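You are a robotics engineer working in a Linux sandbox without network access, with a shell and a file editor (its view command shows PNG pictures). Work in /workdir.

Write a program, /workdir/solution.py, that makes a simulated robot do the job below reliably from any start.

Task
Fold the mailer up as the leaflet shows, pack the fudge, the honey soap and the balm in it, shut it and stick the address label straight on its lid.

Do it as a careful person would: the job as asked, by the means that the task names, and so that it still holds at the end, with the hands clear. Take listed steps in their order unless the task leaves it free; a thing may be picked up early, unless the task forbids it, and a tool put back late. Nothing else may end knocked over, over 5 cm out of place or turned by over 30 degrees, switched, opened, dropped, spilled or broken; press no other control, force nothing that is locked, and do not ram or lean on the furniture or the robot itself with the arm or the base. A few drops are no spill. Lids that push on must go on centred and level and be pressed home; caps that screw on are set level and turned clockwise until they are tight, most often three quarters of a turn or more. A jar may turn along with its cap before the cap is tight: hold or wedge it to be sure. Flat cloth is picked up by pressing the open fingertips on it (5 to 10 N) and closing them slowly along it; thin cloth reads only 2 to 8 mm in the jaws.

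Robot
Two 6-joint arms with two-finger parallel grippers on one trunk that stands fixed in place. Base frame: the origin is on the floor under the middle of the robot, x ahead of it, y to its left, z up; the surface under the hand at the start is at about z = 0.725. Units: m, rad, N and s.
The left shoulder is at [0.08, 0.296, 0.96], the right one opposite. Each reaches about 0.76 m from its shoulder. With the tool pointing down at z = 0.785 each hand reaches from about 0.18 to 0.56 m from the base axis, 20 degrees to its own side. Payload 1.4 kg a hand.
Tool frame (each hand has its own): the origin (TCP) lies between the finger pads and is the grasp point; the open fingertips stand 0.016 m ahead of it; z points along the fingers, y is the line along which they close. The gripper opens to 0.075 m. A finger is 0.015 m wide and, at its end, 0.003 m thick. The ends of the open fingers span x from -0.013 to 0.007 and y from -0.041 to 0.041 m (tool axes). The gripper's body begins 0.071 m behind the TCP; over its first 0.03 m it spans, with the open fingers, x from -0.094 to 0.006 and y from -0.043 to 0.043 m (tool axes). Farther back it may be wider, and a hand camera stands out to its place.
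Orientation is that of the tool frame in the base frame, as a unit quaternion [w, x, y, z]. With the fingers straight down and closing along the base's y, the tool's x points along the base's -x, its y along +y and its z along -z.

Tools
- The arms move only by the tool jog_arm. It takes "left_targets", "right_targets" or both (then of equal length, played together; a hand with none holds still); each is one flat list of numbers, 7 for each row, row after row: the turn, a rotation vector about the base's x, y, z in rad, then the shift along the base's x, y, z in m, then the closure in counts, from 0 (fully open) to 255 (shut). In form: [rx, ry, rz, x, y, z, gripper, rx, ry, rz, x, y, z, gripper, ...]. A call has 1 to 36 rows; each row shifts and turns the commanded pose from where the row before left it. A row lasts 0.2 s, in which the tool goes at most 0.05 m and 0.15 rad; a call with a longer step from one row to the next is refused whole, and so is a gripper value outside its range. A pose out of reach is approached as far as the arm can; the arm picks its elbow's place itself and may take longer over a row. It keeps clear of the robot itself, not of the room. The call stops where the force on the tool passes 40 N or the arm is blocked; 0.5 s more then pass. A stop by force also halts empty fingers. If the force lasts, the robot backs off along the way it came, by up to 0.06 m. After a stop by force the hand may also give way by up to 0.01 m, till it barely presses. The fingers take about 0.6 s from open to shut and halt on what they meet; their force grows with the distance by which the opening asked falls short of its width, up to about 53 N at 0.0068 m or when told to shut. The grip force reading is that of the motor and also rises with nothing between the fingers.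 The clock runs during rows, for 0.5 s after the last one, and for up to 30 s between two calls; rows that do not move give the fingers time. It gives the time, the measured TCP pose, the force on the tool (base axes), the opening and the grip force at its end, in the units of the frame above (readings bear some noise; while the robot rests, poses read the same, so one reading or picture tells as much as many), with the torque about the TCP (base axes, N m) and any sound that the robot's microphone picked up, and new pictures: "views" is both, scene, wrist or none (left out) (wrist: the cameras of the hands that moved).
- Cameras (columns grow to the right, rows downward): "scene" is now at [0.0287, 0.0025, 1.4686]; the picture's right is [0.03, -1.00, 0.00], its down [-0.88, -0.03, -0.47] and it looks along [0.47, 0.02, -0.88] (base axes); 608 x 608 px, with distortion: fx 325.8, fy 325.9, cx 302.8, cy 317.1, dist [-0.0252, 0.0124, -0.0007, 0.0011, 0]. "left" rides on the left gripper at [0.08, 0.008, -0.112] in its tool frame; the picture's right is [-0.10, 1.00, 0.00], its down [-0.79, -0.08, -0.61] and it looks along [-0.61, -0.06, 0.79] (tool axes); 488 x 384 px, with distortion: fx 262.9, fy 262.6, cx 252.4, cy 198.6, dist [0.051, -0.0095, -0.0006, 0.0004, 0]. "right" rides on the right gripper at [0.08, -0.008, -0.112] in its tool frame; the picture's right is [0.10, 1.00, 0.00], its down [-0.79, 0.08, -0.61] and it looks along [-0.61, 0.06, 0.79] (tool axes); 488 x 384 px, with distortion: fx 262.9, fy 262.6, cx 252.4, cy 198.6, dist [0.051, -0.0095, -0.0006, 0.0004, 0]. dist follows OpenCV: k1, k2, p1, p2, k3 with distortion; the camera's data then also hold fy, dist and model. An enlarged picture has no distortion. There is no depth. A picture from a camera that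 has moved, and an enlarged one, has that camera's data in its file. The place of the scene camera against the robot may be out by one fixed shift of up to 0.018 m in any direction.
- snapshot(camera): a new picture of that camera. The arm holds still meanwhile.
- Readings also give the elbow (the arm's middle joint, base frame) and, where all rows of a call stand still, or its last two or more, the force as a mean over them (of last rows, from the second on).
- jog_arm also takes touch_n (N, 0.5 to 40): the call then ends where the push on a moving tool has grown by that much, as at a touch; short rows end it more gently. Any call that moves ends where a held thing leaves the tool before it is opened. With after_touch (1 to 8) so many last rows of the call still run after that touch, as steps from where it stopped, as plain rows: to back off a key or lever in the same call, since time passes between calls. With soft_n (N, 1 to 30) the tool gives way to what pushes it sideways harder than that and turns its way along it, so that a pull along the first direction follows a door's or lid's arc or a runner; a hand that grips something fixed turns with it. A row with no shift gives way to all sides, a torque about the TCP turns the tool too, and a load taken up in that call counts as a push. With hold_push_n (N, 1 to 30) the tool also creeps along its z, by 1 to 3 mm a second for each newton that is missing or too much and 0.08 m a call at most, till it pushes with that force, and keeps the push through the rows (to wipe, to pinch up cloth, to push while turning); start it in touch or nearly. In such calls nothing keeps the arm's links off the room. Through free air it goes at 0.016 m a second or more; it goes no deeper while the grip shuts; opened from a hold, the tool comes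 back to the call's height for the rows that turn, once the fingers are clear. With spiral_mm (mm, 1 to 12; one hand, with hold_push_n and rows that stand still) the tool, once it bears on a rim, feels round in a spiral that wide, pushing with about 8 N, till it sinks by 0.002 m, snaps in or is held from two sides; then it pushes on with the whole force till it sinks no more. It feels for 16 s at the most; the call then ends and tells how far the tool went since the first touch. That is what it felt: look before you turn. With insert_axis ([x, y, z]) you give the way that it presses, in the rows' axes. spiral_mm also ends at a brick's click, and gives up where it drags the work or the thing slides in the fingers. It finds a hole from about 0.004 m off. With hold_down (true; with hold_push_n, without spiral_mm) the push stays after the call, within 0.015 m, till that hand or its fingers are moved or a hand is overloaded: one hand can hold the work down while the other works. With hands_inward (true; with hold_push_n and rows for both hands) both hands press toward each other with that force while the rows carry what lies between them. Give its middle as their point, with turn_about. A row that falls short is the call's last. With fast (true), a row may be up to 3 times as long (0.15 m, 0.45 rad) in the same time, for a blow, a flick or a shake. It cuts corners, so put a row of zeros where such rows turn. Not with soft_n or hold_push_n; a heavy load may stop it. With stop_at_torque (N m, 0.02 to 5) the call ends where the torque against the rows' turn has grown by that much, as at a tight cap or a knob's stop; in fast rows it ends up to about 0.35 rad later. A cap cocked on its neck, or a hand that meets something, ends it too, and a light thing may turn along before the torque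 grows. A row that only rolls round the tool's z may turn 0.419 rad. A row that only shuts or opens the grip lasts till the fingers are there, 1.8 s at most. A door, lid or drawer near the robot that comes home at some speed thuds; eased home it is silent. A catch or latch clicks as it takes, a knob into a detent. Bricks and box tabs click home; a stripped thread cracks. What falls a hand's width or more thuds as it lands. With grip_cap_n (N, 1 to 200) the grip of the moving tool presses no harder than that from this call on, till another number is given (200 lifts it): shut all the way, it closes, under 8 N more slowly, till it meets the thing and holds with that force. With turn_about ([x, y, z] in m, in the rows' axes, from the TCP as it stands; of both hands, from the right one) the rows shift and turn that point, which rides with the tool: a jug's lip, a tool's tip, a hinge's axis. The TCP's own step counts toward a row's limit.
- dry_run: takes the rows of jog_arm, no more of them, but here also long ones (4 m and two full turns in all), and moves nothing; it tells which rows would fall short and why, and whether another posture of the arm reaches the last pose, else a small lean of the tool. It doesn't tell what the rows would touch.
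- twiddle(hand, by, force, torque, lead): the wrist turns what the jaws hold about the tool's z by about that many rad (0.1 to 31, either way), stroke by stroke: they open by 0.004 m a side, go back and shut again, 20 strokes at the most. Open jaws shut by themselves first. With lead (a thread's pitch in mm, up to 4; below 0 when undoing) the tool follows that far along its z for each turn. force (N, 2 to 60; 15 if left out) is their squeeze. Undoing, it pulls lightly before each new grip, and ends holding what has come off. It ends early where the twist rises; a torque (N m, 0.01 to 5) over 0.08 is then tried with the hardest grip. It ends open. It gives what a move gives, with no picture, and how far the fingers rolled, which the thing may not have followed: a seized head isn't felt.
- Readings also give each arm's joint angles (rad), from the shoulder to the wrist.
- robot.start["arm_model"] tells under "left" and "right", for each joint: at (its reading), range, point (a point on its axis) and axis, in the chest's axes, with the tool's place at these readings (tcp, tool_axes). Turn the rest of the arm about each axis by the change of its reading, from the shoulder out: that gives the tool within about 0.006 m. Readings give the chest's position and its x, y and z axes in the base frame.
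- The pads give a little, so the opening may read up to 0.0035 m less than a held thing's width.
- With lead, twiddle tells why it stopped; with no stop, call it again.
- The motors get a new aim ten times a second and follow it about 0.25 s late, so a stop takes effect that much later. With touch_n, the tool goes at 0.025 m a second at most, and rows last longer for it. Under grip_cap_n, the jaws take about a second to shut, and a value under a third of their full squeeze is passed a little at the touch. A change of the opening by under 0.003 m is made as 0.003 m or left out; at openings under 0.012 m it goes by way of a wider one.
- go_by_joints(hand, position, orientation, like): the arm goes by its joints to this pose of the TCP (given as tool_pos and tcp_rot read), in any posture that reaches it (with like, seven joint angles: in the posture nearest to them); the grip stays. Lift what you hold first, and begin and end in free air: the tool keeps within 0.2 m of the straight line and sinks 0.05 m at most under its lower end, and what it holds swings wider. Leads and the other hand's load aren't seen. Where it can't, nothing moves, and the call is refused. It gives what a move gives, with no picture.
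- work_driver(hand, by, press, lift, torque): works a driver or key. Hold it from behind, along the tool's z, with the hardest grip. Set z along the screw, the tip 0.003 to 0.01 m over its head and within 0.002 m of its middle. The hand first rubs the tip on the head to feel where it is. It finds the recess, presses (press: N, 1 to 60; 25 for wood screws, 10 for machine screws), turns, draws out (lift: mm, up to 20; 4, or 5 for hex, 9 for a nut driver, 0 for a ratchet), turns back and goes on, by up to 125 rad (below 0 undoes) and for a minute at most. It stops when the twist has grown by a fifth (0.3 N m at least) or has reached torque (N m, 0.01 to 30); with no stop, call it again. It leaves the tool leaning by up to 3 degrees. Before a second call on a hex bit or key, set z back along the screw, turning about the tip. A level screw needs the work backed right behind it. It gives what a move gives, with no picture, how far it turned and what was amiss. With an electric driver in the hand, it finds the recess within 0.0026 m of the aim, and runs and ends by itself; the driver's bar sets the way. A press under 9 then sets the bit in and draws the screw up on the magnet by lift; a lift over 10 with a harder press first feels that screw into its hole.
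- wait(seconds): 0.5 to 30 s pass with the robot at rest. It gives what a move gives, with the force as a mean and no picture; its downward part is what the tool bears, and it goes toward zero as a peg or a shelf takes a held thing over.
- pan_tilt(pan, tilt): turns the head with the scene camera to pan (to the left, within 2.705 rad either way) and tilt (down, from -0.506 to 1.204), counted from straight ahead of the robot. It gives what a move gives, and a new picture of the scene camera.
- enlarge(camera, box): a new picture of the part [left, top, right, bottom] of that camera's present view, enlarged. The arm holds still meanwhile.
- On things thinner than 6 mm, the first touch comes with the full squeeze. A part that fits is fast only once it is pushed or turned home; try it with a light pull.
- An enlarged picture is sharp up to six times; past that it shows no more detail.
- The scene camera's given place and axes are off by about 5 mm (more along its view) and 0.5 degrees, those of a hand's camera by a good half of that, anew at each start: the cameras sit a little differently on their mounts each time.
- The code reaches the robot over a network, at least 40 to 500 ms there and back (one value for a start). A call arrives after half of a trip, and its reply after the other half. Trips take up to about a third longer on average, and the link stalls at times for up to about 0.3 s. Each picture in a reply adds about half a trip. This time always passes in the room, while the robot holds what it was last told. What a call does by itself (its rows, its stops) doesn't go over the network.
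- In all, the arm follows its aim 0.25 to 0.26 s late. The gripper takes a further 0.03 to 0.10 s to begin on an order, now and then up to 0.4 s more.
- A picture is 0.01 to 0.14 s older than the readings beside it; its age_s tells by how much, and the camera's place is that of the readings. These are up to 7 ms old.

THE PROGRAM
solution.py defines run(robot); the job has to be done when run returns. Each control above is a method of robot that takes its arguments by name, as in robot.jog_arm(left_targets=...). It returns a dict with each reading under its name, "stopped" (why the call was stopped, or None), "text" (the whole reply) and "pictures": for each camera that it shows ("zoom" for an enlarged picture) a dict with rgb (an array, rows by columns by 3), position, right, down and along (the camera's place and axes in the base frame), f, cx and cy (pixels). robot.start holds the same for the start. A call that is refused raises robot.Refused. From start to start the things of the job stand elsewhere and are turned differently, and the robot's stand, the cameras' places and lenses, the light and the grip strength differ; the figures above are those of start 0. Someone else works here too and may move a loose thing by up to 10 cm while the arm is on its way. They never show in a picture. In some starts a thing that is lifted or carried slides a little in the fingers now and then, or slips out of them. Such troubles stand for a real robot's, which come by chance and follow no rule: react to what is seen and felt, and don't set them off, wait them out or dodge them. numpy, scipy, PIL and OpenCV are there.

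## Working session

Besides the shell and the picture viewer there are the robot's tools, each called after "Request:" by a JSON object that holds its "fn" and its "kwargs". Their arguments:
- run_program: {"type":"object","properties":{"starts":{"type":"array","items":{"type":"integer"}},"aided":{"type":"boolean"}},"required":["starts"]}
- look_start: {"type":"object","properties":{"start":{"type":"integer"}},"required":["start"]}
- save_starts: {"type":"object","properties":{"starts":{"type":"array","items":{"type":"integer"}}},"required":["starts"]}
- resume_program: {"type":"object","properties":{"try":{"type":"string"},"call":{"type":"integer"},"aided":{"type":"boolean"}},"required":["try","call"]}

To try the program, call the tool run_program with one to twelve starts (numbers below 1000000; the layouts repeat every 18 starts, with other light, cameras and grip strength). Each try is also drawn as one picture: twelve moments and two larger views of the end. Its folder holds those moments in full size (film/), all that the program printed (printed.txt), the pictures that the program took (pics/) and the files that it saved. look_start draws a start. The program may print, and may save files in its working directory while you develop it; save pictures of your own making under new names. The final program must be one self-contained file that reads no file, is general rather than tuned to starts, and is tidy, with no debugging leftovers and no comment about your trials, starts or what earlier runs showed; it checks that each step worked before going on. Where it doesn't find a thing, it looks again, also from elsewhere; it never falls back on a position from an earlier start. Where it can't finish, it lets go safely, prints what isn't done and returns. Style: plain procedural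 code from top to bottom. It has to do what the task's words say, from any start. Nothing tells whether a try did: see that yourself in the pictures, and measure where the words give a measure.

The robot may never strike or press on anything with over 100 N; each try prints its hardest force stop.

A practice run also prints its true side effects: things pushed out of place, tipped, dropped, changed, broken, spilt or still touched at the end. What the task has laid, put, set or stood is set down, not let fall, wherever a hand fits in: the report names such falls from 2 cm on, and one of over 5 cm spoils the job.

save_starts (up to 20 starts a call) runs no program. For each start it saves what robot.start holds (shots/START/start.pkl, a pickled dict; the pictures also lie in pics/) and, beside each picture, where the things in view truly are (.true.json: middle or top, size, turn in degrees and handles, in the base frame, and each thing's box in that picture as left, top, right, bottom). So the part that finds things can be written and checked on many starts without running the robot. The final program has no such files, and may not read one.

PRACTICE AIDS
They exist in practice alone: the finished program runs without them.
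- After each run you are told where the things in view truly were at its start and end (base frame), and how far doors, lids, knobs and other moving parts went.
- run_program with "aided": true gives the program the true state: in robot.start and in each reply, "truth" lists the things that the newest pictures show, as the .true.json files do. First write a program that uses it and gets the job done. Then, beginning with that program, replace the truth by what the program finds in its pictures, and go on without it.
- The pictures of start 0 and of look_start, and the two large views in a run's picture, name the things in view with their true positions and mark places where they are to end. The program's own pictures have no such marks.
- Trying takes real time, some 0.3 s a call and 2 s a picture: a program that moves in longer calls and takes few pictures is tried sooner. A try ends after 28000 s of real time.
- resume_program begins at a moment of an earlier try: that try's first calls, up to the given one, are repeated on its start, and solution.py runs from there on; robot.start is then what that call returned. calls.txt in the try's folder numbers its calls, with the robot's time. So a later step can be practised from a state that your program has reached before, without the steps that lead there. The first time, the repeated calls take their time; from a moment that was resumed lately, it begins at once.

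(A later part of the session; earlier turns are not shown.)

```bash
cd /workdir && ls && wc -l src/*.py && cat src/46_things.py src/50_start.py
```

```text
dev
pics
runs
shots
solution.py
src
start0
  132 src/10_base.py
  172 src/20_arm.py
   70 src/30_cam.py
   41 src/35_model.py
  113 src/40_blank.py
  140 src/45_track.py
   93 src/46_things.py
  225 src/48_route.py
   82 src/50_start.py
  218 src/60_handling.py
  344 src/70_fold.py
  183 src/78_pack.py
   57 src/80_shut.py
  134 src/90_label.py
  207 src/95_job.py
 2211 total


# ---------------------------------------------------------------- finding the other things

THINGS = {  # colour, length, width, height of the top face, thickness of what has that colour
    "fudge": ("purple", 89, 47, 18, 18), "soap": ("green", 68, 43, 18, 18), "balm": ("white", 43, 43, 18, 0), "label": ("white", 85, 60, 75, 0)}
GRID = np.arange(100, 901, 2.0), np.arange(-700, 701, 2.0)


def colour(view, name):
    """How much (0 to 1) each pixel has this colour. White is judged against the table's brightness."""
    if name not in view:
        r, g, b = np.log(cv2.GaussianBlur(view["rgb"], (0, 0), 0.6) + 4).transpose(2, 0, 1)
        red, blue = r - g, b - g
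        teal = np.minimum(-red - 0.15, blue + 0.2) / 0.1
        dim = np.median(r[teal > 0.5]) if np.mean(teal > 0.5) > 0.02 else np.percentile(r, 20)
        view.update(purple=(np.minimum(red + 0.15, blue) - 0.1) / 0.12, green=(np.minimum(-red, -blue) - 0.08) / 0.15, teal=teal,
                    white=np.minimum((r - dim - 0.45) / 0.45, (0.38 - np.maximum(np.abs(red), np.abs(blue))) / 0.15))
    return np.clip(view[name], 0, 1)


def shape_of(name):
    _, length, width, top, thick = THINGS[name]
    around = np.radians(np.arange(0, 360, 15))
    outline = np.c_[np.cos(around), np.sin(around)] if length == width else np.array([(1, 1), (1, -1), (-1, -1), (-1, 1)])
    return np.array([(*p, w) for p in outline * (length / 2, width / 2) for w in (top, top - thick)])


def contrast(view, image, points, band):
    """How much more of the colour lies just inside the outline of these points than just outside it."""
    hull = cv2.convexHull(project(view, points).astype(np.float32))[:, 0]
    sides = np.roll(hull, -1, 0) - hull
    lengths = np.linalg.norm(sides, axis=1) + 1e-6
    spots = (hull + sides * np.linspace(0.08, 0.92, 9)[:, None, None, None]
             + (sides[:, ::-1] * (1, -1) / lengths[:, None]) * band * vec(-1, -0.4, 0.4, 1)[:, None, None])
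    return np.nan_to_num(vec(0.5, 0.5, -0.5, -0.5) @ sample(image, spots)).mean(0) @ lengths / lengths.sum()


def fit_thing(view, name, T, steps=(8, 4, 2, 1, 0.4)):
    """Shifts and turns a thing from T till its outline matches; gives the quality of the match and the pose.

    A hand's camera is near enough to tell its distance as well.
    """
    shape, image = shape_of(name), colour(view, THINGS[name][0])
    scale = np.linalg.norm(np.diff(project(view, apply(T, [(0, 0, 18), (0, 1, 18)])), axis=0))
    for step in steps:
        def rated(T):
            return contrast(view, image, apply(T, shape), max(1.5, 1.5 * step * scale, 1.5 * scale)), T

        axes = [X, Y] + [unit(apply(inv(T), view["pose"][:3, 3]) - shape.mean(0))] * (view["camera"] != "scene" and step < 4)
        tries = [shift(s * step * axis) for s in (1, -1) for axis in axes] + [turn(Z, s * 1.5 * step) for s in (1, -1) if name != "balm"]
        best = max((rated(T @ turn(Z, a)) for a in range(0, 180 if step == 8 and name != "balm" else 1, 15)), key=lambda found: found[0])
        while (better := max((rated(best[1] @ D) for D in tries), key=lambda found: found[0]))[0] > best[0] + 1e-4:
            best = better
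        T = best[1]
    return best


def spot_thing(view, name):
    """The best match for a thing anywhere in a picture; None where there is none."""
    tint, length, width, top, _ = THINGS[name]
    image = colour(view, tint)
    r = np.hypot(*np.meshgrid(*[np.arange(-70, 71, 2.0)] * 2))
    inner, outer = r < width / 2, np.abs(r - np.hypot(length, width * (length != width)) / 2 - 11) < 5
    flat = from_above(view, image, shift(0, 0, TABLE + top), *GRID)
    score = cv2.filter2D(flat, -1, (inner / inner.sum() - outer / outer.sum()).astype(np.float32))
    found = []
    while len(found) < 3 and score.max() > 0.3:
        i, j = np.unravel_index(score.argmax(), score.shape)
        found.append(fit_thing(view, name, shift(GRID[0][i], GRID[1][j], TABLE)))
        cv2.circle(score, (int(j), int(i)), 25, 0, -1)
    quality, T = max(found, key=lambda found: found[0], default=(0, None))
    return T if quality > 0.5 else None


def outlines(view, image):
    """Convex outlines on the table of the patches that have a colour, the largest first."""
    flat = from_above(view, image, shift(0, 0, TABLE), *GRID)
    flat = cv2.morphologyEx((flat > 0.5).astype(np.uint8), cv2.MORPH_OPEN, np.ones((5, 5), np.uint8))
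    patches = sorted(cv2.findContours(flat, cv2.RETR_EXTERNAL, cv2.CHAIN_APPROX_SIMPLE)[0], key=cv2.contourArea, reverse=True)
    return [np.c_[GRID[0][p[:, 0, 1]], GRID[1][p[:, 0, 0]]].astype(np.float32) for p in patches if cv2.contourArea(p) > 1500]


def survey_table(view):
    """Notes the part of the table that is in sight and the leaflet that stands on it."""
    S["table"] = cv2.convexHull(np.vstack(outlines(view, colour(view, "teal"))))
    for patch in outlines(view, colour(view, "white")):
        if abs(patch[:, 1].mean()) < 400 and patch[:, 0].mean() > 550:
            hull = cv2.approxPolyDP(cv2.convexHull(patch), 6, True)[:, 0]
            a, b = max(zip(hull, np.roll(hull, -1, 0)), key=lambda e: abs(e[0][1] - e[1][1]) - 1.5 * (e[0][0] + e[1][0]))
            foot = shift(*(a + b) / 2, TABLE) @ turn(Z, wrap(np.degrees(np.arctan2(*(b - a)[::-1])) - 90, 180))
            S["things"]["leaflet"] = block(foot @ turn(Y, 12), 0, np.linalg.norm(b - a), 280)
            return


# ---------------------------------------------------------------- getting ready

def find(name):
    """Looks for a thing, if need be with the head turned and with the nearer hand's camera, and notes the room it takes."""
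    side = "right" if name == "label" else "left"
    T = spot_thing(snapshot("scene"), name)
    for x, y, z, yaw, pitch, pan in ((180, 600, 1060, 30, 35, 0.3), (430, 330, 930, 0, 0, -0.2), (280, 340, 930, 30, 0, 0.5)):
        if T is None:
            travel({side: hand((x, SIGN[side] * y, z), SIGN[side] * yaw, pitch)})
            T = spot_thing(turned_head(SIGN[side] * pan), name)
            turned_head(0)
        if T is None:
            T = spot_thing(snapshot(side), name)
    expect(T is not None, f"the {name} was not found")
    quality, closer = fit_thing(close_up(apply(T, shape_of(name)), 20), name, T, (4, 2, 1, 0.4))
    T = closer if quality > 0.5 else T
    if name == "label":
        T = T @ turn(Z, wrap(heading(T), 180) - heading(T))
        S["things"].update(feeder=block(T @ shift(39, 0, 0), 116, 120, 75), label=block(T @ shift(-30, 0, 66), 25, 60, 9))
    else:
        S["things"][name] = block(T, *GOODS[name][:2], 18)
    S["seen"][name] = T
    print("   found", name, T[:2, 3], round(heading(T)), round(quality, 2))  #D
    return T


def turned_head(pan):
    S["reply"] = S["robot"].pan_tilt(pan=S["head"][0] + pan, tilt=S["head"][1])
    return view_of(S["reply"]["pictures"]["scene"], "scene")


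def begin(robot):
    """Parks the arms and finds everything. The flat blank sets the frame in which all is measured."""
    S.update(robot=robot, reply=robot.start, head=robot.start["head pan, tilt"], scene=np.eye(4), angles={}, firm=set(), things={}, seen={},
             clicks=0, inside=set(), way=None, **{side: read_arm(robot.start, side) for side in SIDES})
    move({side: [(park_pose(side), 0.0)] for side in SIDES}, speed=220)
    for _ in range(3):
        S["overview"] = snapshot("scene")
        S["box"] = search_blank(S["overview"])
        if S["box"] is not None:
            view = close_up(apply(S["box"], edge_points(RIM)[0]), 15)
            if found := locate_camera(view, S["box"], (20, 12, 8, 5, 3, 3)):
                break
    else:
        raise Failed("the flat mailer was not found")
    S["scene"], S["overview"]["pose"] = found[0] @ inv(view["pose"]), found[0]
    survey_table(S["overview"])
    for name in THINGS:
        find(name)


VIEWS = [(0, 0, 0), (-60, 0, 0), (-110, 0, 0), (-90, 0, 35), (-40, -30, 0), (0, 0, -45), (0, 30, 0), (0, 0, 40), (50, 0, -35), (70, 0, 0),
         (40, -25, 0), (0, 15, -20)]


def calibrate(side, views):
    """Looks at the flat blank from these yaws, pitches and rolls, to learn where the hand truly is."""
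    arm, sign = S[side], SIGN[side]
    tree, blank, known = cKDTree(np.vstack(list(S["things"].values()))), S["box"], (list(arm["views"]), arm["error"])
    for yaw, pitch, roll in views:
        eye = hand((0, 0, 0), sign * yaw, pitch, sign * roll) @ arm["eye"]
        for (u, v), far in itertools.product(((20, 30), (110, 40), (0, 110), (-30, 0)), (260, 300, 220, 340)):
            T = pose(eye, apply(S["box"], (u, sign * v, 0)) - far * eye[:3, :3] @ unit((0, -0.25, 1))) @ inv(arm["eye"])
            q = posture(side, T) if T[2, 3] > TABLE + 100 else None
            if q is not None and ease(side, q) > 4 and room(side, q, 0.0, tree) > 35:
                travel({side: T}, 0.0)
                view = snapshot(side)
                if found := locate_camera(view, S["box"]):
                    arm["views"].append((view["joints"], *found))
                    fit_arm(side)
                break
    print(side, len(arm["views"]), np.round(np.degrees(arm["error"][:9]), 2), np.round(arm["error"][9:12], 1), np.round(arm["error"][15:], 1))  #D
    park(side)
    locate_mailer()
    print("   blank", np.round(gap(blank, S["box"]), 1))  #D
    if max(gap(blank, S["box"])) > 3:
        arm["views"], arm["error"] = known
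        raise Failed("the mailer has been moved")
    S["box"] = blank
    expect(len(arm["views"]) >= 4, f"the {side} hand's camera did not make out the mailer")
```

```bash
cd /workdir && cat src/78_pack.py src/95_job.py
```

```text
# ---------------------------------------------------------------- the goods

GOODS = {  # length and width; across the mailer, where it comes down and where it ends; its lean and yaw there; the hand's pitches
    "fudge": (90, 48, -46, -46, -12, 0, (30, 26, 34)), "soap": (70, 45, 15, 15, 0, 0, (30, 26, 34)), "balm": (49, 49, 53, 46.5, 0, -90, (12, 5))}


def gripping(T, pitch):
    return T @ hand((0, 0, 7), 0, pitch)


def best_grasp(name, pitches):
    """How comfortable the left hand's best grasp across a good is, the good's pose facing that way, and the hand's pitch."""
    T, found = S["seen"][name], []
    tree = cKDTree(np.vstack([mailer_points(S["box"], S["angles"]), *(points for other, points in S["things"].items() if other != name)]))
    for (k, pitch), yaw in itertools.product(enumerate(pitches), range(0, 360, 30 if name == "balm" else 180)):
        G = gripping(T @ turn(Z, yaw), pitch)
        qs = [posture("left", P) for P in (G, G @ shift(0, 0, -60), up(45, G))]
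        if all(q is not None for q in qs):
            found.append((min(15, *(min(ease("left", q), room("left", q, OPEN, tree) + 5) for q in qs)) - 0.5 * k, T @ turn(Z, yaw), pitch))
    return max(found, key=lambda grasp: grasp[0], default=(-100, T, 0))


def pick_up(name, pitches):
    """Grips a good gently and lifts it a little. Gives the hand's pitch."""
    length, width = GOODS[name][:2]
    for _ in range(3):
        comfort, T, pitch = best_grasp(name, pitches)
        expect(comfort > -3, f"the {name} is out of reach")
        travel({"left": gripping(T, pitch) @ shift(0, 0, -60)}, OPEN)
        quality, seen = fit_thing(snapshot("left"), name, T, (4, 2, 1, 0.4))
        print("   hover", name, round(quality, 2), (inv(T) @ seen)[:3, 3], round(gap(T, seen)[1]), "pitch", pitch, "comfort", round(comfort))  #D
        if quality > 0.45 and gap(T, seen)[0] < 15:
            break
        park("left")
        if gap(shift(find(name)[:3, 3]), shift(T[:3, 3]))[0] < 4:
            seen = T
            travel({"left": gripping(T, pitch) @ shift(0, 0, -60)}, OPEN)
            break
    S["picked"] = G = gripping(up(np.clip(TABLE - seen[2, 3], -6, 6) / 2, seen), pitch)
    go("left", G, speed=100, settle=1)
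    go("left", width + 12.0)
    go("left", 0.0, grip_cap_n=6, settle=4)
    expect_grip("left", width - 0.5, 3.5, name)
    del S["things"][name]
    S["left"]["load"] = [(*apply(inv(gripping(np.eye(4), pitch)), (x * (length - width) / 2, 0, 9)), width / 2 + 3) for x in (-1, 1)]
    go("left", up(45, G), speed=100, settle=1)
    expect_grip("left", width - 0.5, 3.5, name)
    return pitch


def let_go(name):
    expect_grip("left", GOODS[name][1] - 0.5, 3.5, name)
    S["left"]["load"] = []
    go("left", GOODS[name][1] + 4.0, grip_cap_n=200, settle=1)


def out_of_the_way(points):
    """How far these points lie from where the mailer and the arms are to go: now, and later."""
    tree = cKDTree(points)
    return [(tree.query(balls[:, :3], distance_upper_bound=70)[0] - balls[:, 3]).min(initial=np.inf) for balls in (S["busy"], S["later"])]


def set_aside(name):
    """Moves a good to a free place from which it is easily packed."""
    def drawbacks(T):
        points = block(T, length, width, 18)
        lack = np.maximum(0, vec(45, 24, 24, 80) - [others.query(points)[0].min(), *out_of_the_way(points), on_top(T[:2, 3])])
        return np.linalg.norm(T[:2, 3] - S["seen"][name][:2, 3] - (0, 60)) + lack ** 2 @ (2, 4, 0.3, 1)

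    length, width = GOODS[name][:2]
    pitch = pick_up(name, (20, 10, 30, 0, 40, 50, -15, -30))
    others = cKDTree(np.vstack([*S["things"].values(), mailer_points(S["box"], S["angles"])]))
    spots = [lying(*spot) for spot in itertools.product(range(210, 600, 30), range(240, 680, 30), (0, 45, -45, 90)) if on_top(spot) > 55]
    for T in sorted(spots, key=drawbacks):
        if min(leeway("left", gripping(up(h, T), p)) for p in (pitch, GOODS[name][6][0]) for h in (0, 60)) > 8:
            break
    points = block(T, length, width, 18)
    print("   drawbacks", round(drawbacks(T)), np.round(out_of_the_way(points)), round(others.query(points)[0].min()))  #D
    expect(others.query(points)[0].min() > 15 and drawbacks(T) < 4000, f"there is no free place for the {name}")
    G = gripping(T, pitch)
    travel({"left": up(45, G)})
    go("left", up(1, G), speed=60, settle=1)
    let_go(name)
    go("left", (G @ shift(0, 0, -60), OPEN))
    S["seen"][name], S["things"][name] = T, points
    print("   aside", name, T[:2, 3], round(heading(T)))  #D
    park("left")


def packed(name, v, w):
    """The pose of a good in the mailer, this far to the left and this high above the floor."""
    _, width, _, _, lean, yaw, _ = GOODS[name]
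    return S["box"] @ shift(6, v, CARD + w + width / 2 * np.sin(np.radians(abs(lean)))) @ turn(X, lean) @ turn(Z, yaw)


def over_tray():
    for name, (_, _, start, _, _, _, pitches) in GOODS.items():
        travel({"left": gripping(packed(name, start, 95), pitches[0])}, 48.0)
        go("left", gripping(packed(name, start, 2), pitches[0]))


def seen_inside(name, v):
    """Where (u, v) in the mailer a good lies that should be about this far to the left. The card casts a yellow light on it."""
    view, tint = close_up(apply(S["box"], [(u, v, 30) for u in (-60, 60) for v in (-95, 95)])), THINGS[name][0]
    view["rgb"] = view["rgb"] * np.float32((0.9, 1, 1.35))
    colour(view, tint)
    cv2.fillConvexPoly(view[tint], cv2.convexHull(project(view, corners("front", S["box"], S["angles"])).astype(np.int32)), np.nan)
    quality, T = fit_thing(view, name, S["box"] @ shift(4, v, CARD), (6, 4, 2, 1, 0.4))
    print("   inside", name, round(quality, 2), (inv(S["box"]) @ T)[:2, 3], round(heading(inv(S["box"]) @ T)))  #D
    expect(quality > 0.33, f"the {name} is not seen in its place")
    return apply(inv(S["box"]), T[:3, 3])[:2]


def set_down(name, held):
    """Slides the held good to its place on the floor and leaves it there."""
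    end = GOODS[name][3]
    lead("left", packed(name, end, 2) @ held, speed=30, settle=1)
    st("down", "left")  #D
    let_go(name)
    S["inside"].add(name)
    go("left", aim("left") @ shift(0, 0, -20), packed(name, end, 95) @ held, speed=80)


def close_up_to_fudge():
    """Pushes the soap against the fudge, which leaves room for the balm."""
    def pusher(v, w):
        return S["box"] @ hand((5, v, CARD + w), 0, 30)

    go("left", (pusher(50, 95), 0.0), pusher(50, 8), speed=100, settle=1)
    lead("left", pusher(50, 8), settle=1)
    for _ in range(2):
        lead("left", pusher(27.5, 8), speed=40, settle=1)
    go("left", pusher(40, 10), pusher(40, 95), speed=100)


def put_right(name):
    """Looks where a packed good lies, and shifts it if a wing or the tuck flap would come down on it."""
    length, width, _, end, _, _, pitches = GOODS[name]
    held = gripping(np.eye(4), pitches[0])
    for tries in range(3):
        park("left")
        look_at_mailer()
        u, v = seen_inside(name, 0 if name == "soap" else end)
        goods(name)  #D
        if name == "soap" or (u - length / 2 > -47 and abs(end) - 5 < abs(v) < 74.5 - width / 2):
            return
        expect(tries < 2, f"the {name} lies in the lid's way")
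        there = shift((u - 5) * S["box"][:3, 0]) @ packed(name, v, 0) @ held
        travel({"left": up(95, there)}, width + 10.0)
        go("left", up(25, there), speed=80, settle=1)
        lead("left", there, speed=50, settle=1)
        go("left", 0.0, grip_cap_n=6, settle=4)
        set_down(name, held)


def put_in(name):
    """Sets a good down in its place in the mailer, after a look at how it sits in the hand."""
    _, width, start, _, _, _, pitches = GOODS[name]
    find(name)
    if best_grasp(name, pitches)[0] < 3:
        set_aside(name)
    held = gripping(np.eye(4), pick_up(name, pitches))
    travel({"left": packed(name, start, 95) @ held})
    expect_grip("left", width - 0.5, 3.5, name)
    if name != "balm":
        quality, seen = fit_thing(snapshot("left"), name, tip("left") @ inv(held), (4, 2, 1, 0.4))
        along, _, rise = (held @ inv(tip("left")) @ seen)[:3, 3]
        print("   in hand", name, round(quality, 2), (held @ inv(tip("left")) @ seen)[:3, 3]); goods("held")  #D
        held = shift(-along, 0, -np.clip(rise, -3, 3) / 2) @ held if quality > 0.4 else held
    go("left", packed(name, start, 80) @ held, packed(name, start, 30) @ held, speed=80, settle=1)
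    for w in (30, 2):
        lead("left", packed(name, start, w) @ held, speed=40, settle=1)
    set_down(name, held)
    if name == "soap":
        close_up_to_fudge()


def pack(name):
    if name not in S["inside"]:
        put_in(name)
    put_right(name)


# ---------------------------------------------------------------- the job

def back_wall_steps():
    if S["angles"].get("back", 0) < 25:
        bend_wing()
        lift_lid()
    else:
        hold_floor()
    raise_back_wall()


def right_ear_steps():
    take_handle("left")
    for wall in ("front", "back"):
        fold_ear("right", wall)
    park("right")
    leave_handle("left")


def left_side_steps():
    take_handle("right")
    for wall in ("front", "back"):
        fold_ear("left", wall)
    straighten_back_wall("left")
    raise_side("left")
    roll_side("left")


def right_side_steps():
    take_side_wall("left", 8)
    raise_side("right")
    roll_side("right")
    S["firm"] |= {"front", "back"}
    S["angles"].update(front=90.0, back=90.0)


def tray_steps():
    raise_front_wall()
    right_ear_steps()
    left_side_steps()
    right_side_steps()


def tuck_steps():
    take_side_wall("left", 30)
    fold_tuck("right")
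    leave_handle("left")


def wing_steps(side):
    take_side_wall(OTHER[side], 30)
    fold_wing(side)
    leave_handle(OTHER[side])


def lid_steps():
    hold_by_rim("left")
    shut_lid("right")


def label_steps():
    lay_label(label_way()[0])
    press_label(label_spot())


def without_goods():
    return {name: points for name, points in S["things"].items() if name not in GOODS}


def arrange(steps, usual, most=np.inf):
    """Takes the mailer to a good place for these steps, and the goods out of their way; not if they would be more cramped there than most."""
    goal = best_place(steps, vec(*usual), things=without_goods())
    strain, busy = rehearse(steps, box=goal, things=without_goods())
    if strain > most:
        return
    if not S["robot"]:
        S["box"] = goal
        return mind(goal)
    way = np.vstack([mailer_points(blend(S["box"], goal, s), S["angles"]) for s in (0.25, 0.5, 0.75)])
    S["busy"] = np.vstack([np.c_[way, np.full(len(way), 10.0)], *busy])
    loose = sorted(set(GOODS) - S["inside"], key=lambda name: -S["seen"][name][1, 3])
    view = snapshot("scene") if loose else None
    for name in loose:
        if name not in S["things"] or (fit_thing(view, name, S["seen"][name], (2,))[0] < 0.4 and spot_thing(view, name) is not None):
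            find(name)
    for name in loose:
        if min(out_of_the_way(S["things"][name])) < 12:
            set_aside(name)
    if goal is not S["box"]:
        move_mailer(goal)


def arranged(steps, *usual):
    arrange(steps, usual)
    steps()


def get_ready():
    """Clears the room that the folding will take, drags the flat blank to where it begins, and looks at it anew if that is far off."""
    start = S["box"]
    S["later"] = np.vstack(rehearse(lambda: [step() for _, step in TRAY], things=without_goods(),
                                    angles={"back": 86.0, "lid": -28.0, "left wing": 28.0})[1])
    arrange(back_wall_steps, (315, -14, 3))
    if gap(start, S["box"])[0] > 60:
        for side in SIDES:
            calibrate(side, VIEWS[1::2])


def get_ready_to_pack():
    S["later"] = np.zeros((0, 4))
    arrange(over_tray, (392, 15, 0))


def fold_wing_of(side):
    arranged(lambda: wing_steps(side), *{"right": (356, 42, 0), "left": (368, -18, 0)}[side])


def shut():
    """Shuts the lid in a place where the label can be laid on it. A wing that has sprung open is folded anew first."""
    for side in SIDES:
        if S["angles"][f"{side} wing"] < 88 and S["angles"]["lid"] < 15:
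            fold_wing_of(side)
    arrange(lambda: (lid_steps(), label_steps()), (368, -18, 0))
    lid_steps()


def stick_label():
    spot = label_on_lid() if S["tries"] else None
    if spot is None:
        if not S["way"]:
            if rehearse(label_steps, box=S["box"])[0] > 40:
                arrange(label_steps, (410, 0, 5))
            take_label()
        locate_mailer(lid=3)
        lay_label(S["way"])
    press_label(label_spot() if spot is None else spot)
    locate_mailer(lid=3)
    spot = label_on_lid()
    expect(spot is not None, "the label is not on the lid")
    expect(S["angles"]["lid"] > 83, "the lid has opened")
    far, angle = gap(spot, label_spot())
    if far > 15 or angle > 6:
        print(f"The label sits {far:.0f} mm and {angle:.0f} degrees off its place.")


TRAY = [
    ("place the mailer for folding", lambda: arrange(tray_steps, (385, 11, 0), most=70)),
    ("raise the front wall", lambda: arranged(raise_front_wall, 385, 11, 0)),
    ("fold the right ears in", lambda: arranged(right_ear_steps, 385, 11, 0)),
    ("fold the left ears and side wall", lambda: arranged(left_side_steps, 395, 11, 0)),
    ("fold the right side wall", lambda: arranged(right_side_steps, 400, 11, 0)),
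]
JOB = [
    ("measure the left arm", lambda: calibrate("left", VIEWS)),
    ("measure the right arm", lambda: calibrate("right", VIEWS)),
    ("make room", get_ready),
    ("raise the back wall", lambda: arranged(back_wall_steps, 315, -14, 3)),
    *TRAY,
    ("place the mailer for packing", get_ready_to_pack),
    ("pack the fudge", lambda: pack("fudge")),
    ("pack the honey soap", lambda: pack("soap")),
    ("pack the balm", lambda: pack("balm")),
    ("fold the tuck flap", lambda: arranged(tuck_steps, 392, 12, 0)),
    ("fold the right wing", lambda: fold_wing_of("right")),
    ("fold the left wing", lambda: fold_wing_of("left")),
    ("shut the lid", shut),
    ("stick the label on", stick_label),
]


def take_stock():
    """Finds the mailer again after a step has failed, with any of its loose panels perhaps otherwise than thought."""
    loose = [name for name in ("back", "lid", "front", "tuck", "left wing", "right wing", "left outer", "right outer") if name not in S["firm"]]
    half_rolled = [{f"{side} outer": 52.0, f"{side} top": 44.0, f"{side} inner": 69.0} for side in SIDES if f"{side} inner" not in S["firm"]]
    locate_mailer(*[{name: angle} for name in loose for angle in (0.1, 40.0, 80.0)], *half_rolled)


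def attempt(what, step):
    """Does a step; where it fails, lets go, takes stock and tries again."""
    for S["tries"] in range(4):
        try:
            if S["tries"]:
                retreat()
                take_stock()
                show("stock"); truth()  #D
            return step()
        except Exception as why:
            print(f"Could not {what}: {why}.")
            if not isinstance(why, (Failed, S["robot"].Refused)): say("CRASH", traceback.format_exc()[-600:])  #D
            say("FAILED", what, str(why)[:100]); truth(look=True); photo("failed_" + SHORTS[what] + str(S["tries"]))  #D
    raise Failed(what)


def run(robot):
    undone = list(JOB)
    try:
        begin(robot)
        while undone:
            attempt(*undone[0])
            del undone[0]
        print("The mailer is folded, packed, shut and labelled.")
    except Exception as why:
            retreat()
        print(f"Gave up ({why}). Not done: " + ", ".join(what for what, _ in undone) + ".")
```

```bash
cd /workdir && cat src/10_base.py src/20_arm.py src/30_cam.py src/90_label.py
```

```text
"""Fold a roll-end mailer, pack it, shut it and label it.

Poses are 4x4 matrices. Lengths are in millimetres and angles in degrees, except at the robot's interface.
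The mailer's frame lies under the middle of its floor: u towards the lid, v to the left, w up.
"""
import contextlib
import itertools
import re

import cv2
import numpy as np
from scipy.ndimage import map_coordinates
from scipy.spatial import cKDTree

SIDES = ("left", "right")
SIGN = {"left": 1, "right": -1}
OTHER = {"left": "right", "right": "left"}
TABLE = 725.0
TIP = 16.0
OPEN = 75.0
JOINTS = [0, 1, 3, 4, 5, 6]
STIFFNESS = np.array([500, 500, 350, 18, 13, 11.0])
X, Y, Z = np.eye(3)
S = {}


class Failed(Exception):
    """A step did not work."""


def expect(condition, complaint):
    if not condition:
        raise Failed(complaint)


# ---------------------------------------------------------------- geometry

def vec(*a):
    return np.array(a, float)


def unit(v):
    v = np.asarray(v, float)
    return v / np.linalg.norm(v, axis=-1, keepdims=True)


def rodrigues(w):
    return cv2.Rodrigues(np.asarray(w, float))[0]


def rotvec(R):
    w = 0.5 * vec(R[2, 1] - R[1, 2], R[0, 2] - R[2, 0], R[1, 0] - R[0, 1])
    s, c = np.linalg.norm(w), 0.5 * (R[0, 0] + R[1, 1] + R[2, 2] - 1)
    if s < 1e-6:
        return w if c > 0 else cv2.Rodrigues(np.ascontiguousarray(R[:3, :3]))[0].ravel()
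    return w * np.arctan2(s, c) / s


def pose(R=None, p=(0, 0, 0)):
    T = np.eye(4)
    if R is not None:
        T[:3, :3] = R[:3, :3]
    T[:3, 3] = p
    return T


def shift(*p):
    return pose(None, p if len(p) == 3 else p[0])


def turn(axis, degrees, about=(0, 0, 0)):
    R = rodrigues(unit(axis) * np.radians(degrees))
    return pose(R, about - R @ np.asarray(about, float))


def twist(x):
    return pose(rodrigues(x[:3]), x[3:6])


def inv(T):
    return pose(T[:3, :3].T, -T[:3, :3].T @ T[:3, 3])


def apply(T, points):
    return np.asarray(points, float) @ T[:3, :3].T + T[:3, 3]


def squared_up(R):
    u, _, vt = np.linalg.svd(np.asarray(R, float))
    return u @ vt


def blend(A, B, s):
    R = rodrigues(s * rotvec(B[:3, :3] @ A[:3, :3].T)) @ A[:3, :3]
    return pose(R, A[:3, 3] + s * (B[:3, 3] - A[:3, 3]))


def gap(A, B):
    """Distance (mm) and angle (degrees) between two poses."""
    return np.linalg.norm(A[:3, 3] - B[:3, 3]), np.degrees(np.linalg.norm(rotvec(A[:3, :3] @ B[:3, :3].T)))


def heading(T):
    return np.degrees(np.arctan2(T[1, 0], T[0, 0]))


def wrap(degrees, period=360.0):
    return (degrees + period / 2) % period - period / 2


def hand(p, yaw=0.0, pitch=0.0, roll=0.0):
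    """Pose of the fingertips at p. With no angles they point down and the hand's camera is on the -x side.

    yaw turns the hand about the vertical, pitch swings the tips away from the camera's side,
    roll swings them to the hand's left.
    """
    down = pose(np.diag([-1.0, 1.0, -1.0]))
    return shift(p) @ turn(Z, yaw) @ turn(Y, -pitch) @ turn(X, roll) @ down


def gauss_newton(residuals, x, steps, rounds=6):
    """Least squares with numeric derivatives; returns the solution and its normal matrix."""
    x = np.array(x, float)
    for _ in range(rounds):
        r = residuals(x)
        J = np.stack([(residuals(x + d) - r) / s for d, s in zip(np.diag(steps), steps)], 1)
        x -= np.linalg.solve(J.T @ J, J.T @ r)
    return x, J.T @ J


def up(height, T):
    return shift(0, 0, height) @ T


# ---------------------------------------------------------------- arms

def read_arm(start, side):
    """Kinematic model of an arm. Its tool point is the middle of the fingertips."""
    m = start["arm_model"][side]
    chest = 1e3 * np.array(start["chest position"])
    tcp = pose(squared_up(np.array(m["tool_axes"]).T), 1e3 * np.array(m["tcp"]) + chest)
    arm = {"at": np.array(m["at"])[JOINTS], "range": np.array(m["range"])[JOINTS],
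           "point": 1e3 * np.array(m["point"])[JOINTS] + chest, "axis": unit(np.array(m["axis"])[JOINTS]),
           "tip": tcp @ shift(0, 0, TIP), "error": np.zeros(18), "views": [], "width": OPEN, "lost": False, "load": []}
    arm["eye"] = inv(arm["tip"]) @ given_camera(start["pictures"][side])
    arm["aim"] = np.array(start[side + "_joint angles"])[JOINTS]
    arm["sent"] = read_tcp(start, side)
    return arm


def read_tcp(reply, side):
    w, *v = reply[side + "_tcp_rot"]
    n = np.linalg.norm(v)
    return pose(rodrigues(np.array(v) / n * 2 * np.arctan2(n, w)), 1e3 * np.array(reply[side + "_tool_pos"]))


def chain(arm, q):
    """Fingertip pose, joint points and joint axes of the nominal arm."""
    R, t, points, axes = np.eye(3), np.zeros(3), [], []
    for point, axis, angle in zip(arm["point"], arm["axis"], q - arm["at"]):
        points.append(R @ point + t)
        axes.append(R @ axis)
        R = R @ rodrigues(axis * angle)
        t = points[-1] - R @ point
    return pose(R, t) @ arm["tip"], np.array(points), np.array(axes)


def mount(arm, error):
    return shift(arm["point"][0]) @ twist(error[6:12]) @ shift(-arm["point"][0])


def true_tip(arm, q, error=None):
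    error = arm["error"] if error is None else error
    return mount(arm, error) @ chain(arm, q + error[:6])[0]


def true_eye(arm, q, error=None):
    error = arm["error"] if error is None else error
    return true_tip(arm, q, error) @ arm["eye"] @ twist(error[12:])


def solve(arm, T, q=None):
    """Joint readings that truly bring the fingertips to T, and how far (mm) they fall short."""
    offset = arm["error"][:6]
    goal = inv(mount(arm, arm["error"])) @ T
    q = np.array(arm["aim"] if q is None else q)
    low, high = arm["range"].T + [[0.02], [-0.02]]
    for _ in range(40):
        now, points, axes = chain(arm, q + offset)
        e = np.r_[goal[:3, 3] - now[:3, 3], 150 * rotvec(goal[:3, :3] @ now[:3, :3].T)]
        if np.linalg.norm(e) < 0.02:
            break
        J = np.vstack([np.cross(axes, now[:3, 3] - points).T, 150 * axes.T])
        step = J.T @ np.linalg.solve(J @ J.T + 25 * np.eye(6), e)
        q = np.clip(q + step * min(1, 0.4 / np.abs(step).max()), low, high)
    return q, np.linalg.norm(e)


def joints(side):
    return np.array(S["reply"][side + "_joint angles"])[JOINTS] if S["robot"] else S[side]["aim"]


def tip(side):
    """Where the fingertips truly are."""
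    return true_tip(S[side], joints(side))


def aim(side):
    """Where the fingertips were last told to be."""
    return true_tip(S[side], S[side]["aim"])


def lag(side):
    return gap(tip(side), aim(side))[0]


def opening(side):
    return 1e3 * S["reply"][side + "_gripper_width"]


def force(side):
    return np.array(S["reply"][side + "_contact_force"])


def posture(side, T):
    """Joint readings for a pose, in the arm's usual posture; None where it is out of reach."""
    q, short = solve(S[side], T, S[side]["at"])
    return q if short < 0.5 else None


def place_and_width(item, place, width):
    """A path's items are poses (reached in a straight line), joint readings, openings, or pairs of a place and an opening."""
    return item if isinstance(item, tuple) else (place, item) if np.isscalar(item) else (item, width)


def waypoints(side, path, speed):
    """Cuts a path into rows of joint readings and opening, beginning with the present ones."""
    arm = S[side]
    T, width, q = aim(side), arm["width"], arm["aim"]
    rows = [np.r_[q, width]]
    for item in path:
        place, goal_width = place_and_width(item, T, width)
        by_joints, start = place.ndim == 1, q
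        goal = true_tip(arm, place) if by_joints else place
        far, angle = gap(T, goal)
        if by_joints:
            passed = [true_tip(arm, start + s * (place - start)) for s in np.linspace(0, 1, 9)]
            far, angle = 8 * np.max([gap(A, B) for A, B in zip(passed, passed[1:])], 0)
        count = max(1, int(np.ceil(max(far / (0.2 * speed), angle / min(8.0, 0.2 * speed), abs(goal_width - width) / 25) - 1e-3)))
        for s in np.arange(1, count + 1) / count:
            q, short = (start + s * (place - start), 0) if by_joints else solve(arm, blend(T, goal, s), q)
            expect(short < 8, f"the {side} hand cannot reach {np.round(goal[:3, 3])}")
            rows.append(np.r_[q, width + (goal_width - width) * s])
        T, width = goal, goal_width
    return np.array(rows)


def targets(side, rows):
    """The robot's relative rows for these joint readings and openings."""
    arm, flat = S[side], []
    for row in rows:
        T = chain(arm, row[:6])[0] @ shift(0, 0, -TIP)
        w, d = rotvec(T[:3, :3] @ arm["sent"][:3, :3].T), (T[:3, 3] - arm["sent"][:3, 3]) / 1e3
        w, d = w * min(1, 0.149 / (np.linalg.norm(w) + 1e-9)), d * min(1, 0.0498 / (np.linalg.norm(d) + 1e-9))
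        arm["sent"] = pose(rodrigues(w) @ arm["sent"][:3, :3], arm["sent"][:3, 3] + 1e3 * d)
        arm["aim"], arm["width"] = row[:6], row[6]
        flat += [*map(float, w), *map(float, d), float(np.clip(255 * (1 - row[6] / OPEN), 0, 255))]
    return flat


def move(paths, speed=150.0, settle=0, **options):
    """Plays a path for one hand or both ({side: path}); the shorter one is stretched to end with the other.

    A call that is cut short leaves the robot's command where the hand is. Where that came only from easing a pinch, the rest is played on.
    """
    if not S["robot"]:
        return mime(paths)
    plans = {side: waypoints(side, paths.get(side, ()), speed) for side in SIDES}
    count = max(len(rows) for rows in plans.values()) - 1
    shares = np.r_[np.arange(1, count + 1) / count, np.ones(settle)]
    plans = {side: np.stack([np.interp(shares, np.linspace(0, 1, len(rows)), column) for column in rows.T], 1) for side, rows in plans.items()}
    moving, first, stops = list(paths), 0, 0
    while (left := len(shares) - first) > 0:
        size = int(np.ceil(left / np.ceil(left / 36)))
        reply = S["reply"] = S["robot"].jog_arm(**options, **{side + "_targets": targets(side, plans[side][first:first + size]) for side in moving})
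        S["clicks"] += reply["text"].count("click")
        if reply["stopped"]:
            row = re.search(r"row (\d+)", reply["stopped"])
            moving, size, stops = SIDES, int(row[1]) - 1 if row else size - 1, stops + 1
        if reply["stopped"] or any("out of reach" in key for key in reply):
            for side in moving:
                S[side].update(aim=joints(side), sent=chain(S[side], joints(side))[0] @ shift(0, 0, -TIP), lost=True)
        if reply["stopped"]:
            expect("left the tool" in reply["stopped"] and stops < 3 and not S["left"]["load"], reply["stopped"])
        first += size


def go(side, *path, **options):
    move({side: path}, **options)


def pause(seconds):
    if S["robot"]:
        S["reply"] = S["robot"].wait(seconds=seconds)


# ---------------------------------------------------------------- cameras

def given_camera(picture):
    axes = np.stack([picture["right"], picture["down"], picture["along"]], 1)
    return pose(squared_up(axes), 1e3 * np.array(picture["position"]))


def view_of(picture, camera):
    """A picture with its lens, the best known pose of its camera and a measure of yellowness."""
    rgb = picture["rgb"][..., :3].astype(np.float32)
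    view = {"rgb": rgb, "camera": camera, "f": vec(picture["f"], picture.get("fy") or picture["f"]),
            "centre": vec(picture["cx"], picture["cy"]), "dist": picture.get("dist"),
            "yellow": (np.minimum(rgb[..., 0], rgb[..., 1]) - rgb[..., 2]) / (rgb.sum(-1) + 20)}
    if camera == "scene":
        view["pose"] = S["scene"] @ given_camera(picture)
    else:
        view["joints"] = joints(camera)
        view["pose"] = true_eye(S[camera], view["joints"])
    return view


def snapshot(camera):
    return view_of(S["robot"].snapshot(camera=camera)["pictures"][camera], camera)


def close_up(points, margin=10.0):
    """An enlarged scene picture that holds these points."""
    spots = project(S["overview"], points)
    middle, half = (spots.max(0) + spots.min(0)) / 2, max(51, (spots.max(0) - spots.min(0)).max() / 2 + margin)
    size = S["overview"]["rgb"].shape[0]
    half = min(half, size / 2 - 1)
    middle = np.clip(middle, half, size - 1 - half)
    box = [int(v) for v in (*(middle - half), *(middle + half))]
    return view_of(S["robot"].enlarge(camera="scene", box=box)["pictures"]["zoom"], "scene")


def project(view, points, camera_pose=None):
    c = apply(inv(view["pose"] if camera_pose is None else camera_pose), points)
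    depth = np.maximum(c[..., 2], 1.0)
    x, y = c[..., 0] / depth, c[..., 1] / depth
    if view["dist"] is not None:
        k1, k2, p1, p2, k3 = view["dist"]
        r2 = np.minimum(x * x + y * y, 3.0)
        k = 1 + r2 * (k1 + r2 * (k2 + r2 * k3))
        x, y = x * k + 2 * p1 * x * y + p2 * (r2 + 2 * x * x), y * k + p1 * (r2 + 2 * y * y) + 2 * p2 * x * y
    return np.stack([x, y], -1) * view["f"] + view["centre"]


def sample(image, spots, order=1):
    return map_coordinates(image, [spots[..., 1], spots[..., 0]], order=order, mode="constant")


def from_above(view, image, frame, xs, ys):
    """The image as it lies on the x-y plane of a frame: rows go with xs, columns with ys."""
    x, y = np.meshgrid(xs, ys, indexing="ij")
    spots = project(view, apply(frame, np.stack([x, y, 0 * x], -1))).astype(np.float32)
    return cv2.remap(image, spots[..., 0], spots[..., 1], cv2.INTER_LINEAR)


def unhidden(view):
    """1 where the picture shows the room, 0 at its rim and behind the shut fingers of its own hand."""
    mask = np.zeros(view["rgb"].shape[:2], np.uint8)
    mask[3:-3, 3:-3] = 1
    if view["camera"] != "scene":
        own = [(235, 148), (210, 200), (165, 250), (160, 275), (90, 285), (90, 384), (445, 384), (445, 285),
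               (345, 270), (335, 240), (290, 195), (270, 148)]
        cv2.fillPoly(mask, [np.array(own)], 0)
    return mask


# ---------------------------------------------------------------- the label

LABEL_WAYS = [(swing, flip) for flip, swings in ((-1, (-30, -15, 0, -45, 15)), (1, (30, 45, 15, 60, 0))) for swing in swings]


def label_spot():
    return S["box"] @ shift(0, -18, HEIGHT)


def pinching(label, way, tilt, bent):
    """The fingers round the label's free end, tilted by one angle while that end is bent up by another."""
    swing, flip = way
    end = apply(turn(Y, bent, (-16, 0, 0)), (-42.5, 0, 0))
    return label @ shift(end) @ turn(Y, tilt) @ shift(12, 0, 0) @ turn(Z, swing) @ turn(X, 90 * flip) @ hand((0, 0, 0), 0, 90)


def lowest_tilt(label, way, obstacles, least):
    """The flattest that the hand can lie at a label, and come and go, clear of the obstacles; infinite where it cannot."""
    def free(T):
        q = posture("right", T)
        return q is not None and ease("right", q) > 4 and room("right", q, 20.0, obstacles) > 15

    for tilt in range(least, 61, 5):
        if all(free(up(rise, shift(-back * label[:3, 0]) @ pinching(label, way, tilt, 0))) for back, rise in ((0, 0), (30, 0), (35, 60), (0, 55))):
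            return tilt
    return np.inf


def tilt_on_lid(way):
    return lowest_tilt(label_spot(), way, cKDTree(S["things"]["feeder"]), 25)


def label_way():
    """The way to hold the label that lets the hand lie flattest at the feeder and over the lid, and its tilt at the feeder."""
    mailer = cKDTree(mailer_points(S["box"], S["angles"]))
    tilts = {way: lowest_tilt(up(75, S["seen"]["label"]), way, mailer, 15) for way in LABEL_WAYS}
    costs = {way: np.hypot(tilt, tilt_on_lid(way)) for way, tilt in tilts.items() if tilt < np.inf}
    expect(min(costs.values(), default=np.inf) < np.inf, "the label is out of reach")
    way = min(costs, key=costs.get)
    if not S["robot"]:
        cramp(90 - costs[way], 40)
    return way, tilts[way]


def take_label():
    """Pinches the end that stands out from the feeder and peels the label off."""
    before = None
    for _ in range(4):
        label, (way, tilt) = up(75, find("label")), label_way()
        width = 2 * (12 * np.tan(np.radians(tilt)) + 6)
        travel({"right": up(50, shift(-28 * label[:3, 0]) @ pinching(label, way, tilt, 0))}, width)
        view = snapshot("right")
        quality, seen = fit_thing(view, "label", S["seen"]["label"], (2, 1, 0.4))
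        print("   hover label", round(quality, 2), (inv(label) @ up(75, seen))[:3, 3], round(gap(label, seen)[1], 1), way, tilt, tilt_on_lid(way)); cv2.imwrite("label_hover.png", view["rgb"][..., ::-1].astype(np.uint8))  #D
        if (quality > 0.5 and max(gap(label, up(75, seen))) < 10) or (before is not None and max(gap(label, before)) < 2):
            break
        before = label
        park("right")
    G = pinching(label, way, tilt, 0)
    go("right", shift(-28 * label[:3, 0]) @ G, G, speed=60, settle=1)
    lead("right", G, settle=1)
    lab("around")  #D
    go("right", *[(pinching(label, way, tilt, tilt * s), width * (1 - s)) for s in (0.25, 0.5, 0.75, 1)], settle=3, grip_cap_n=200)
    go("right", up(55, pinching(label, way, tilt, tilt)), speed=40, settle=1)
    lab("lifted")  #D
    S["way"] = way


def slide_in_hand(T):
    """How far the held label, which should hang at T, has slid aside and turned in the fingers."""
    if not S["robot"]:
        return np.eye(4)
    view = close_up(block(T, 85, 60, 0), 8)
    behind = np.float32((view["yellow"] > 0.2) | (colour(view, "teal") > 0.5))
    expect(sample(behind, project(view, block(T, 60, 50, 0))).mean() < 0.8, "the hand holds no label")
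    quality, seen = fit_thing(view, "label", T @ shift(0, 0, -75), (7, 4, 2, 1, 0.4))
    aside, angle = (inv(T) @ seen)[1, 3], heading(inv(T) @ seen)
    print("   slide", round(quality, 2), (inv(T) @ seen)[:2, 3], round(angle, 1), "through", sample(behind, project(view, block(T, 60, 50, 0))).mean())  #D
    return shift(0, aside, 0) @ turn(Z, angle) if quality > 0.35 and max(abs(aside), abs(angle)) < 25 else np.eye(4)


def lay_label(way):
    """Lays the label on the lid, far end first. The left hand pins it while the right one lets go."""
    def sloping(slope, height):
        return spot @ shift(42.5, 0, height) @ turn(Y, slope) @ shift(-42.5, 0, 0)

    def holding(slope, height):
        return sloping(slope, height) @ turn(Y, tilt - slope, (-16, 0, 0)) @ grip

    spot, tilt, grip = label_spot(), tilt_on_lid(way), pinching(np.eye(4), way, 0, 0)
    expect(tilt < np.inf, "the lid is out of reach")
    droop = tilt + 7
    travel({"right": holding(droop, 20)})
    S["way"] = None
    for _ in range(2):
        lead("right", holding(droop, 10), settle=1)
        grip = inv(slide_in_hand(sloping(droop, 10))) @ grip
        lab("above")  #D
    lead("right", holding(droop, 6), settle=1)
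    go("right", *[holding(s, 0) for s in np.linspace(droop, 1, 5)], speed=25, settle=1)
    hold("left", spot @ hand((24, 3, 0), -75, 32, -18), 8)
    lab("pinned")  #D
    go("right", 8.0, settle=2)
    go("right", shift(-25 * spot[:3, 0]) @ aim("right"), speed=20, settle=1)
    ease_off("left", rise=20)
    park("left")
    go("right", up(60, shift(-10 * spot[:3, 0]) @ aim("right")))
    park("right")
    lab("left")  #D


def press_label(spot):
    """Dabs the label on all over with both fingertips."""
    for u, v in ((12, 0), (-12, 0), (-12, 20), (12, 20), (12, -20), (-12, -20)):
        dab = spot @ hand((u, v, 0), -90, 15)
        if gap(aim("left"), dab)[0] > 60:
            travel({"left": up(40, dab)})
        go("left", (up(14, dab), 42.0), up(4, dab), settle=1)
        bear_down("left", dab, 10)
        go("left", up(2, tip("left")), up(14, tip("left")), speed=60)
    go("left", up(60, aim("left")))
    park("left")
    lab("pressed")  #D


def label_on_lid():
    """The label's pose where it is seen on the lid; None where it is not."""
    spot = label_spot()
    quality, T = fit_thing(close_up(corners("lid", S["box"], S["angles"]), 16), "label", up(-75, spot))
    T = up(75, T @ turn(Z, wrap(heading(inv(spot) @ T), 180) - heading(inv(spot) @ T)))
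    print("   on lid", round(quality, 2), (inv(spot) @ T)[:2, 3], round(heading(inv(spot) @ T), 1))  #D
    return T if quality > 0.45 and gap(spot, T)[0] < 70 else None
```

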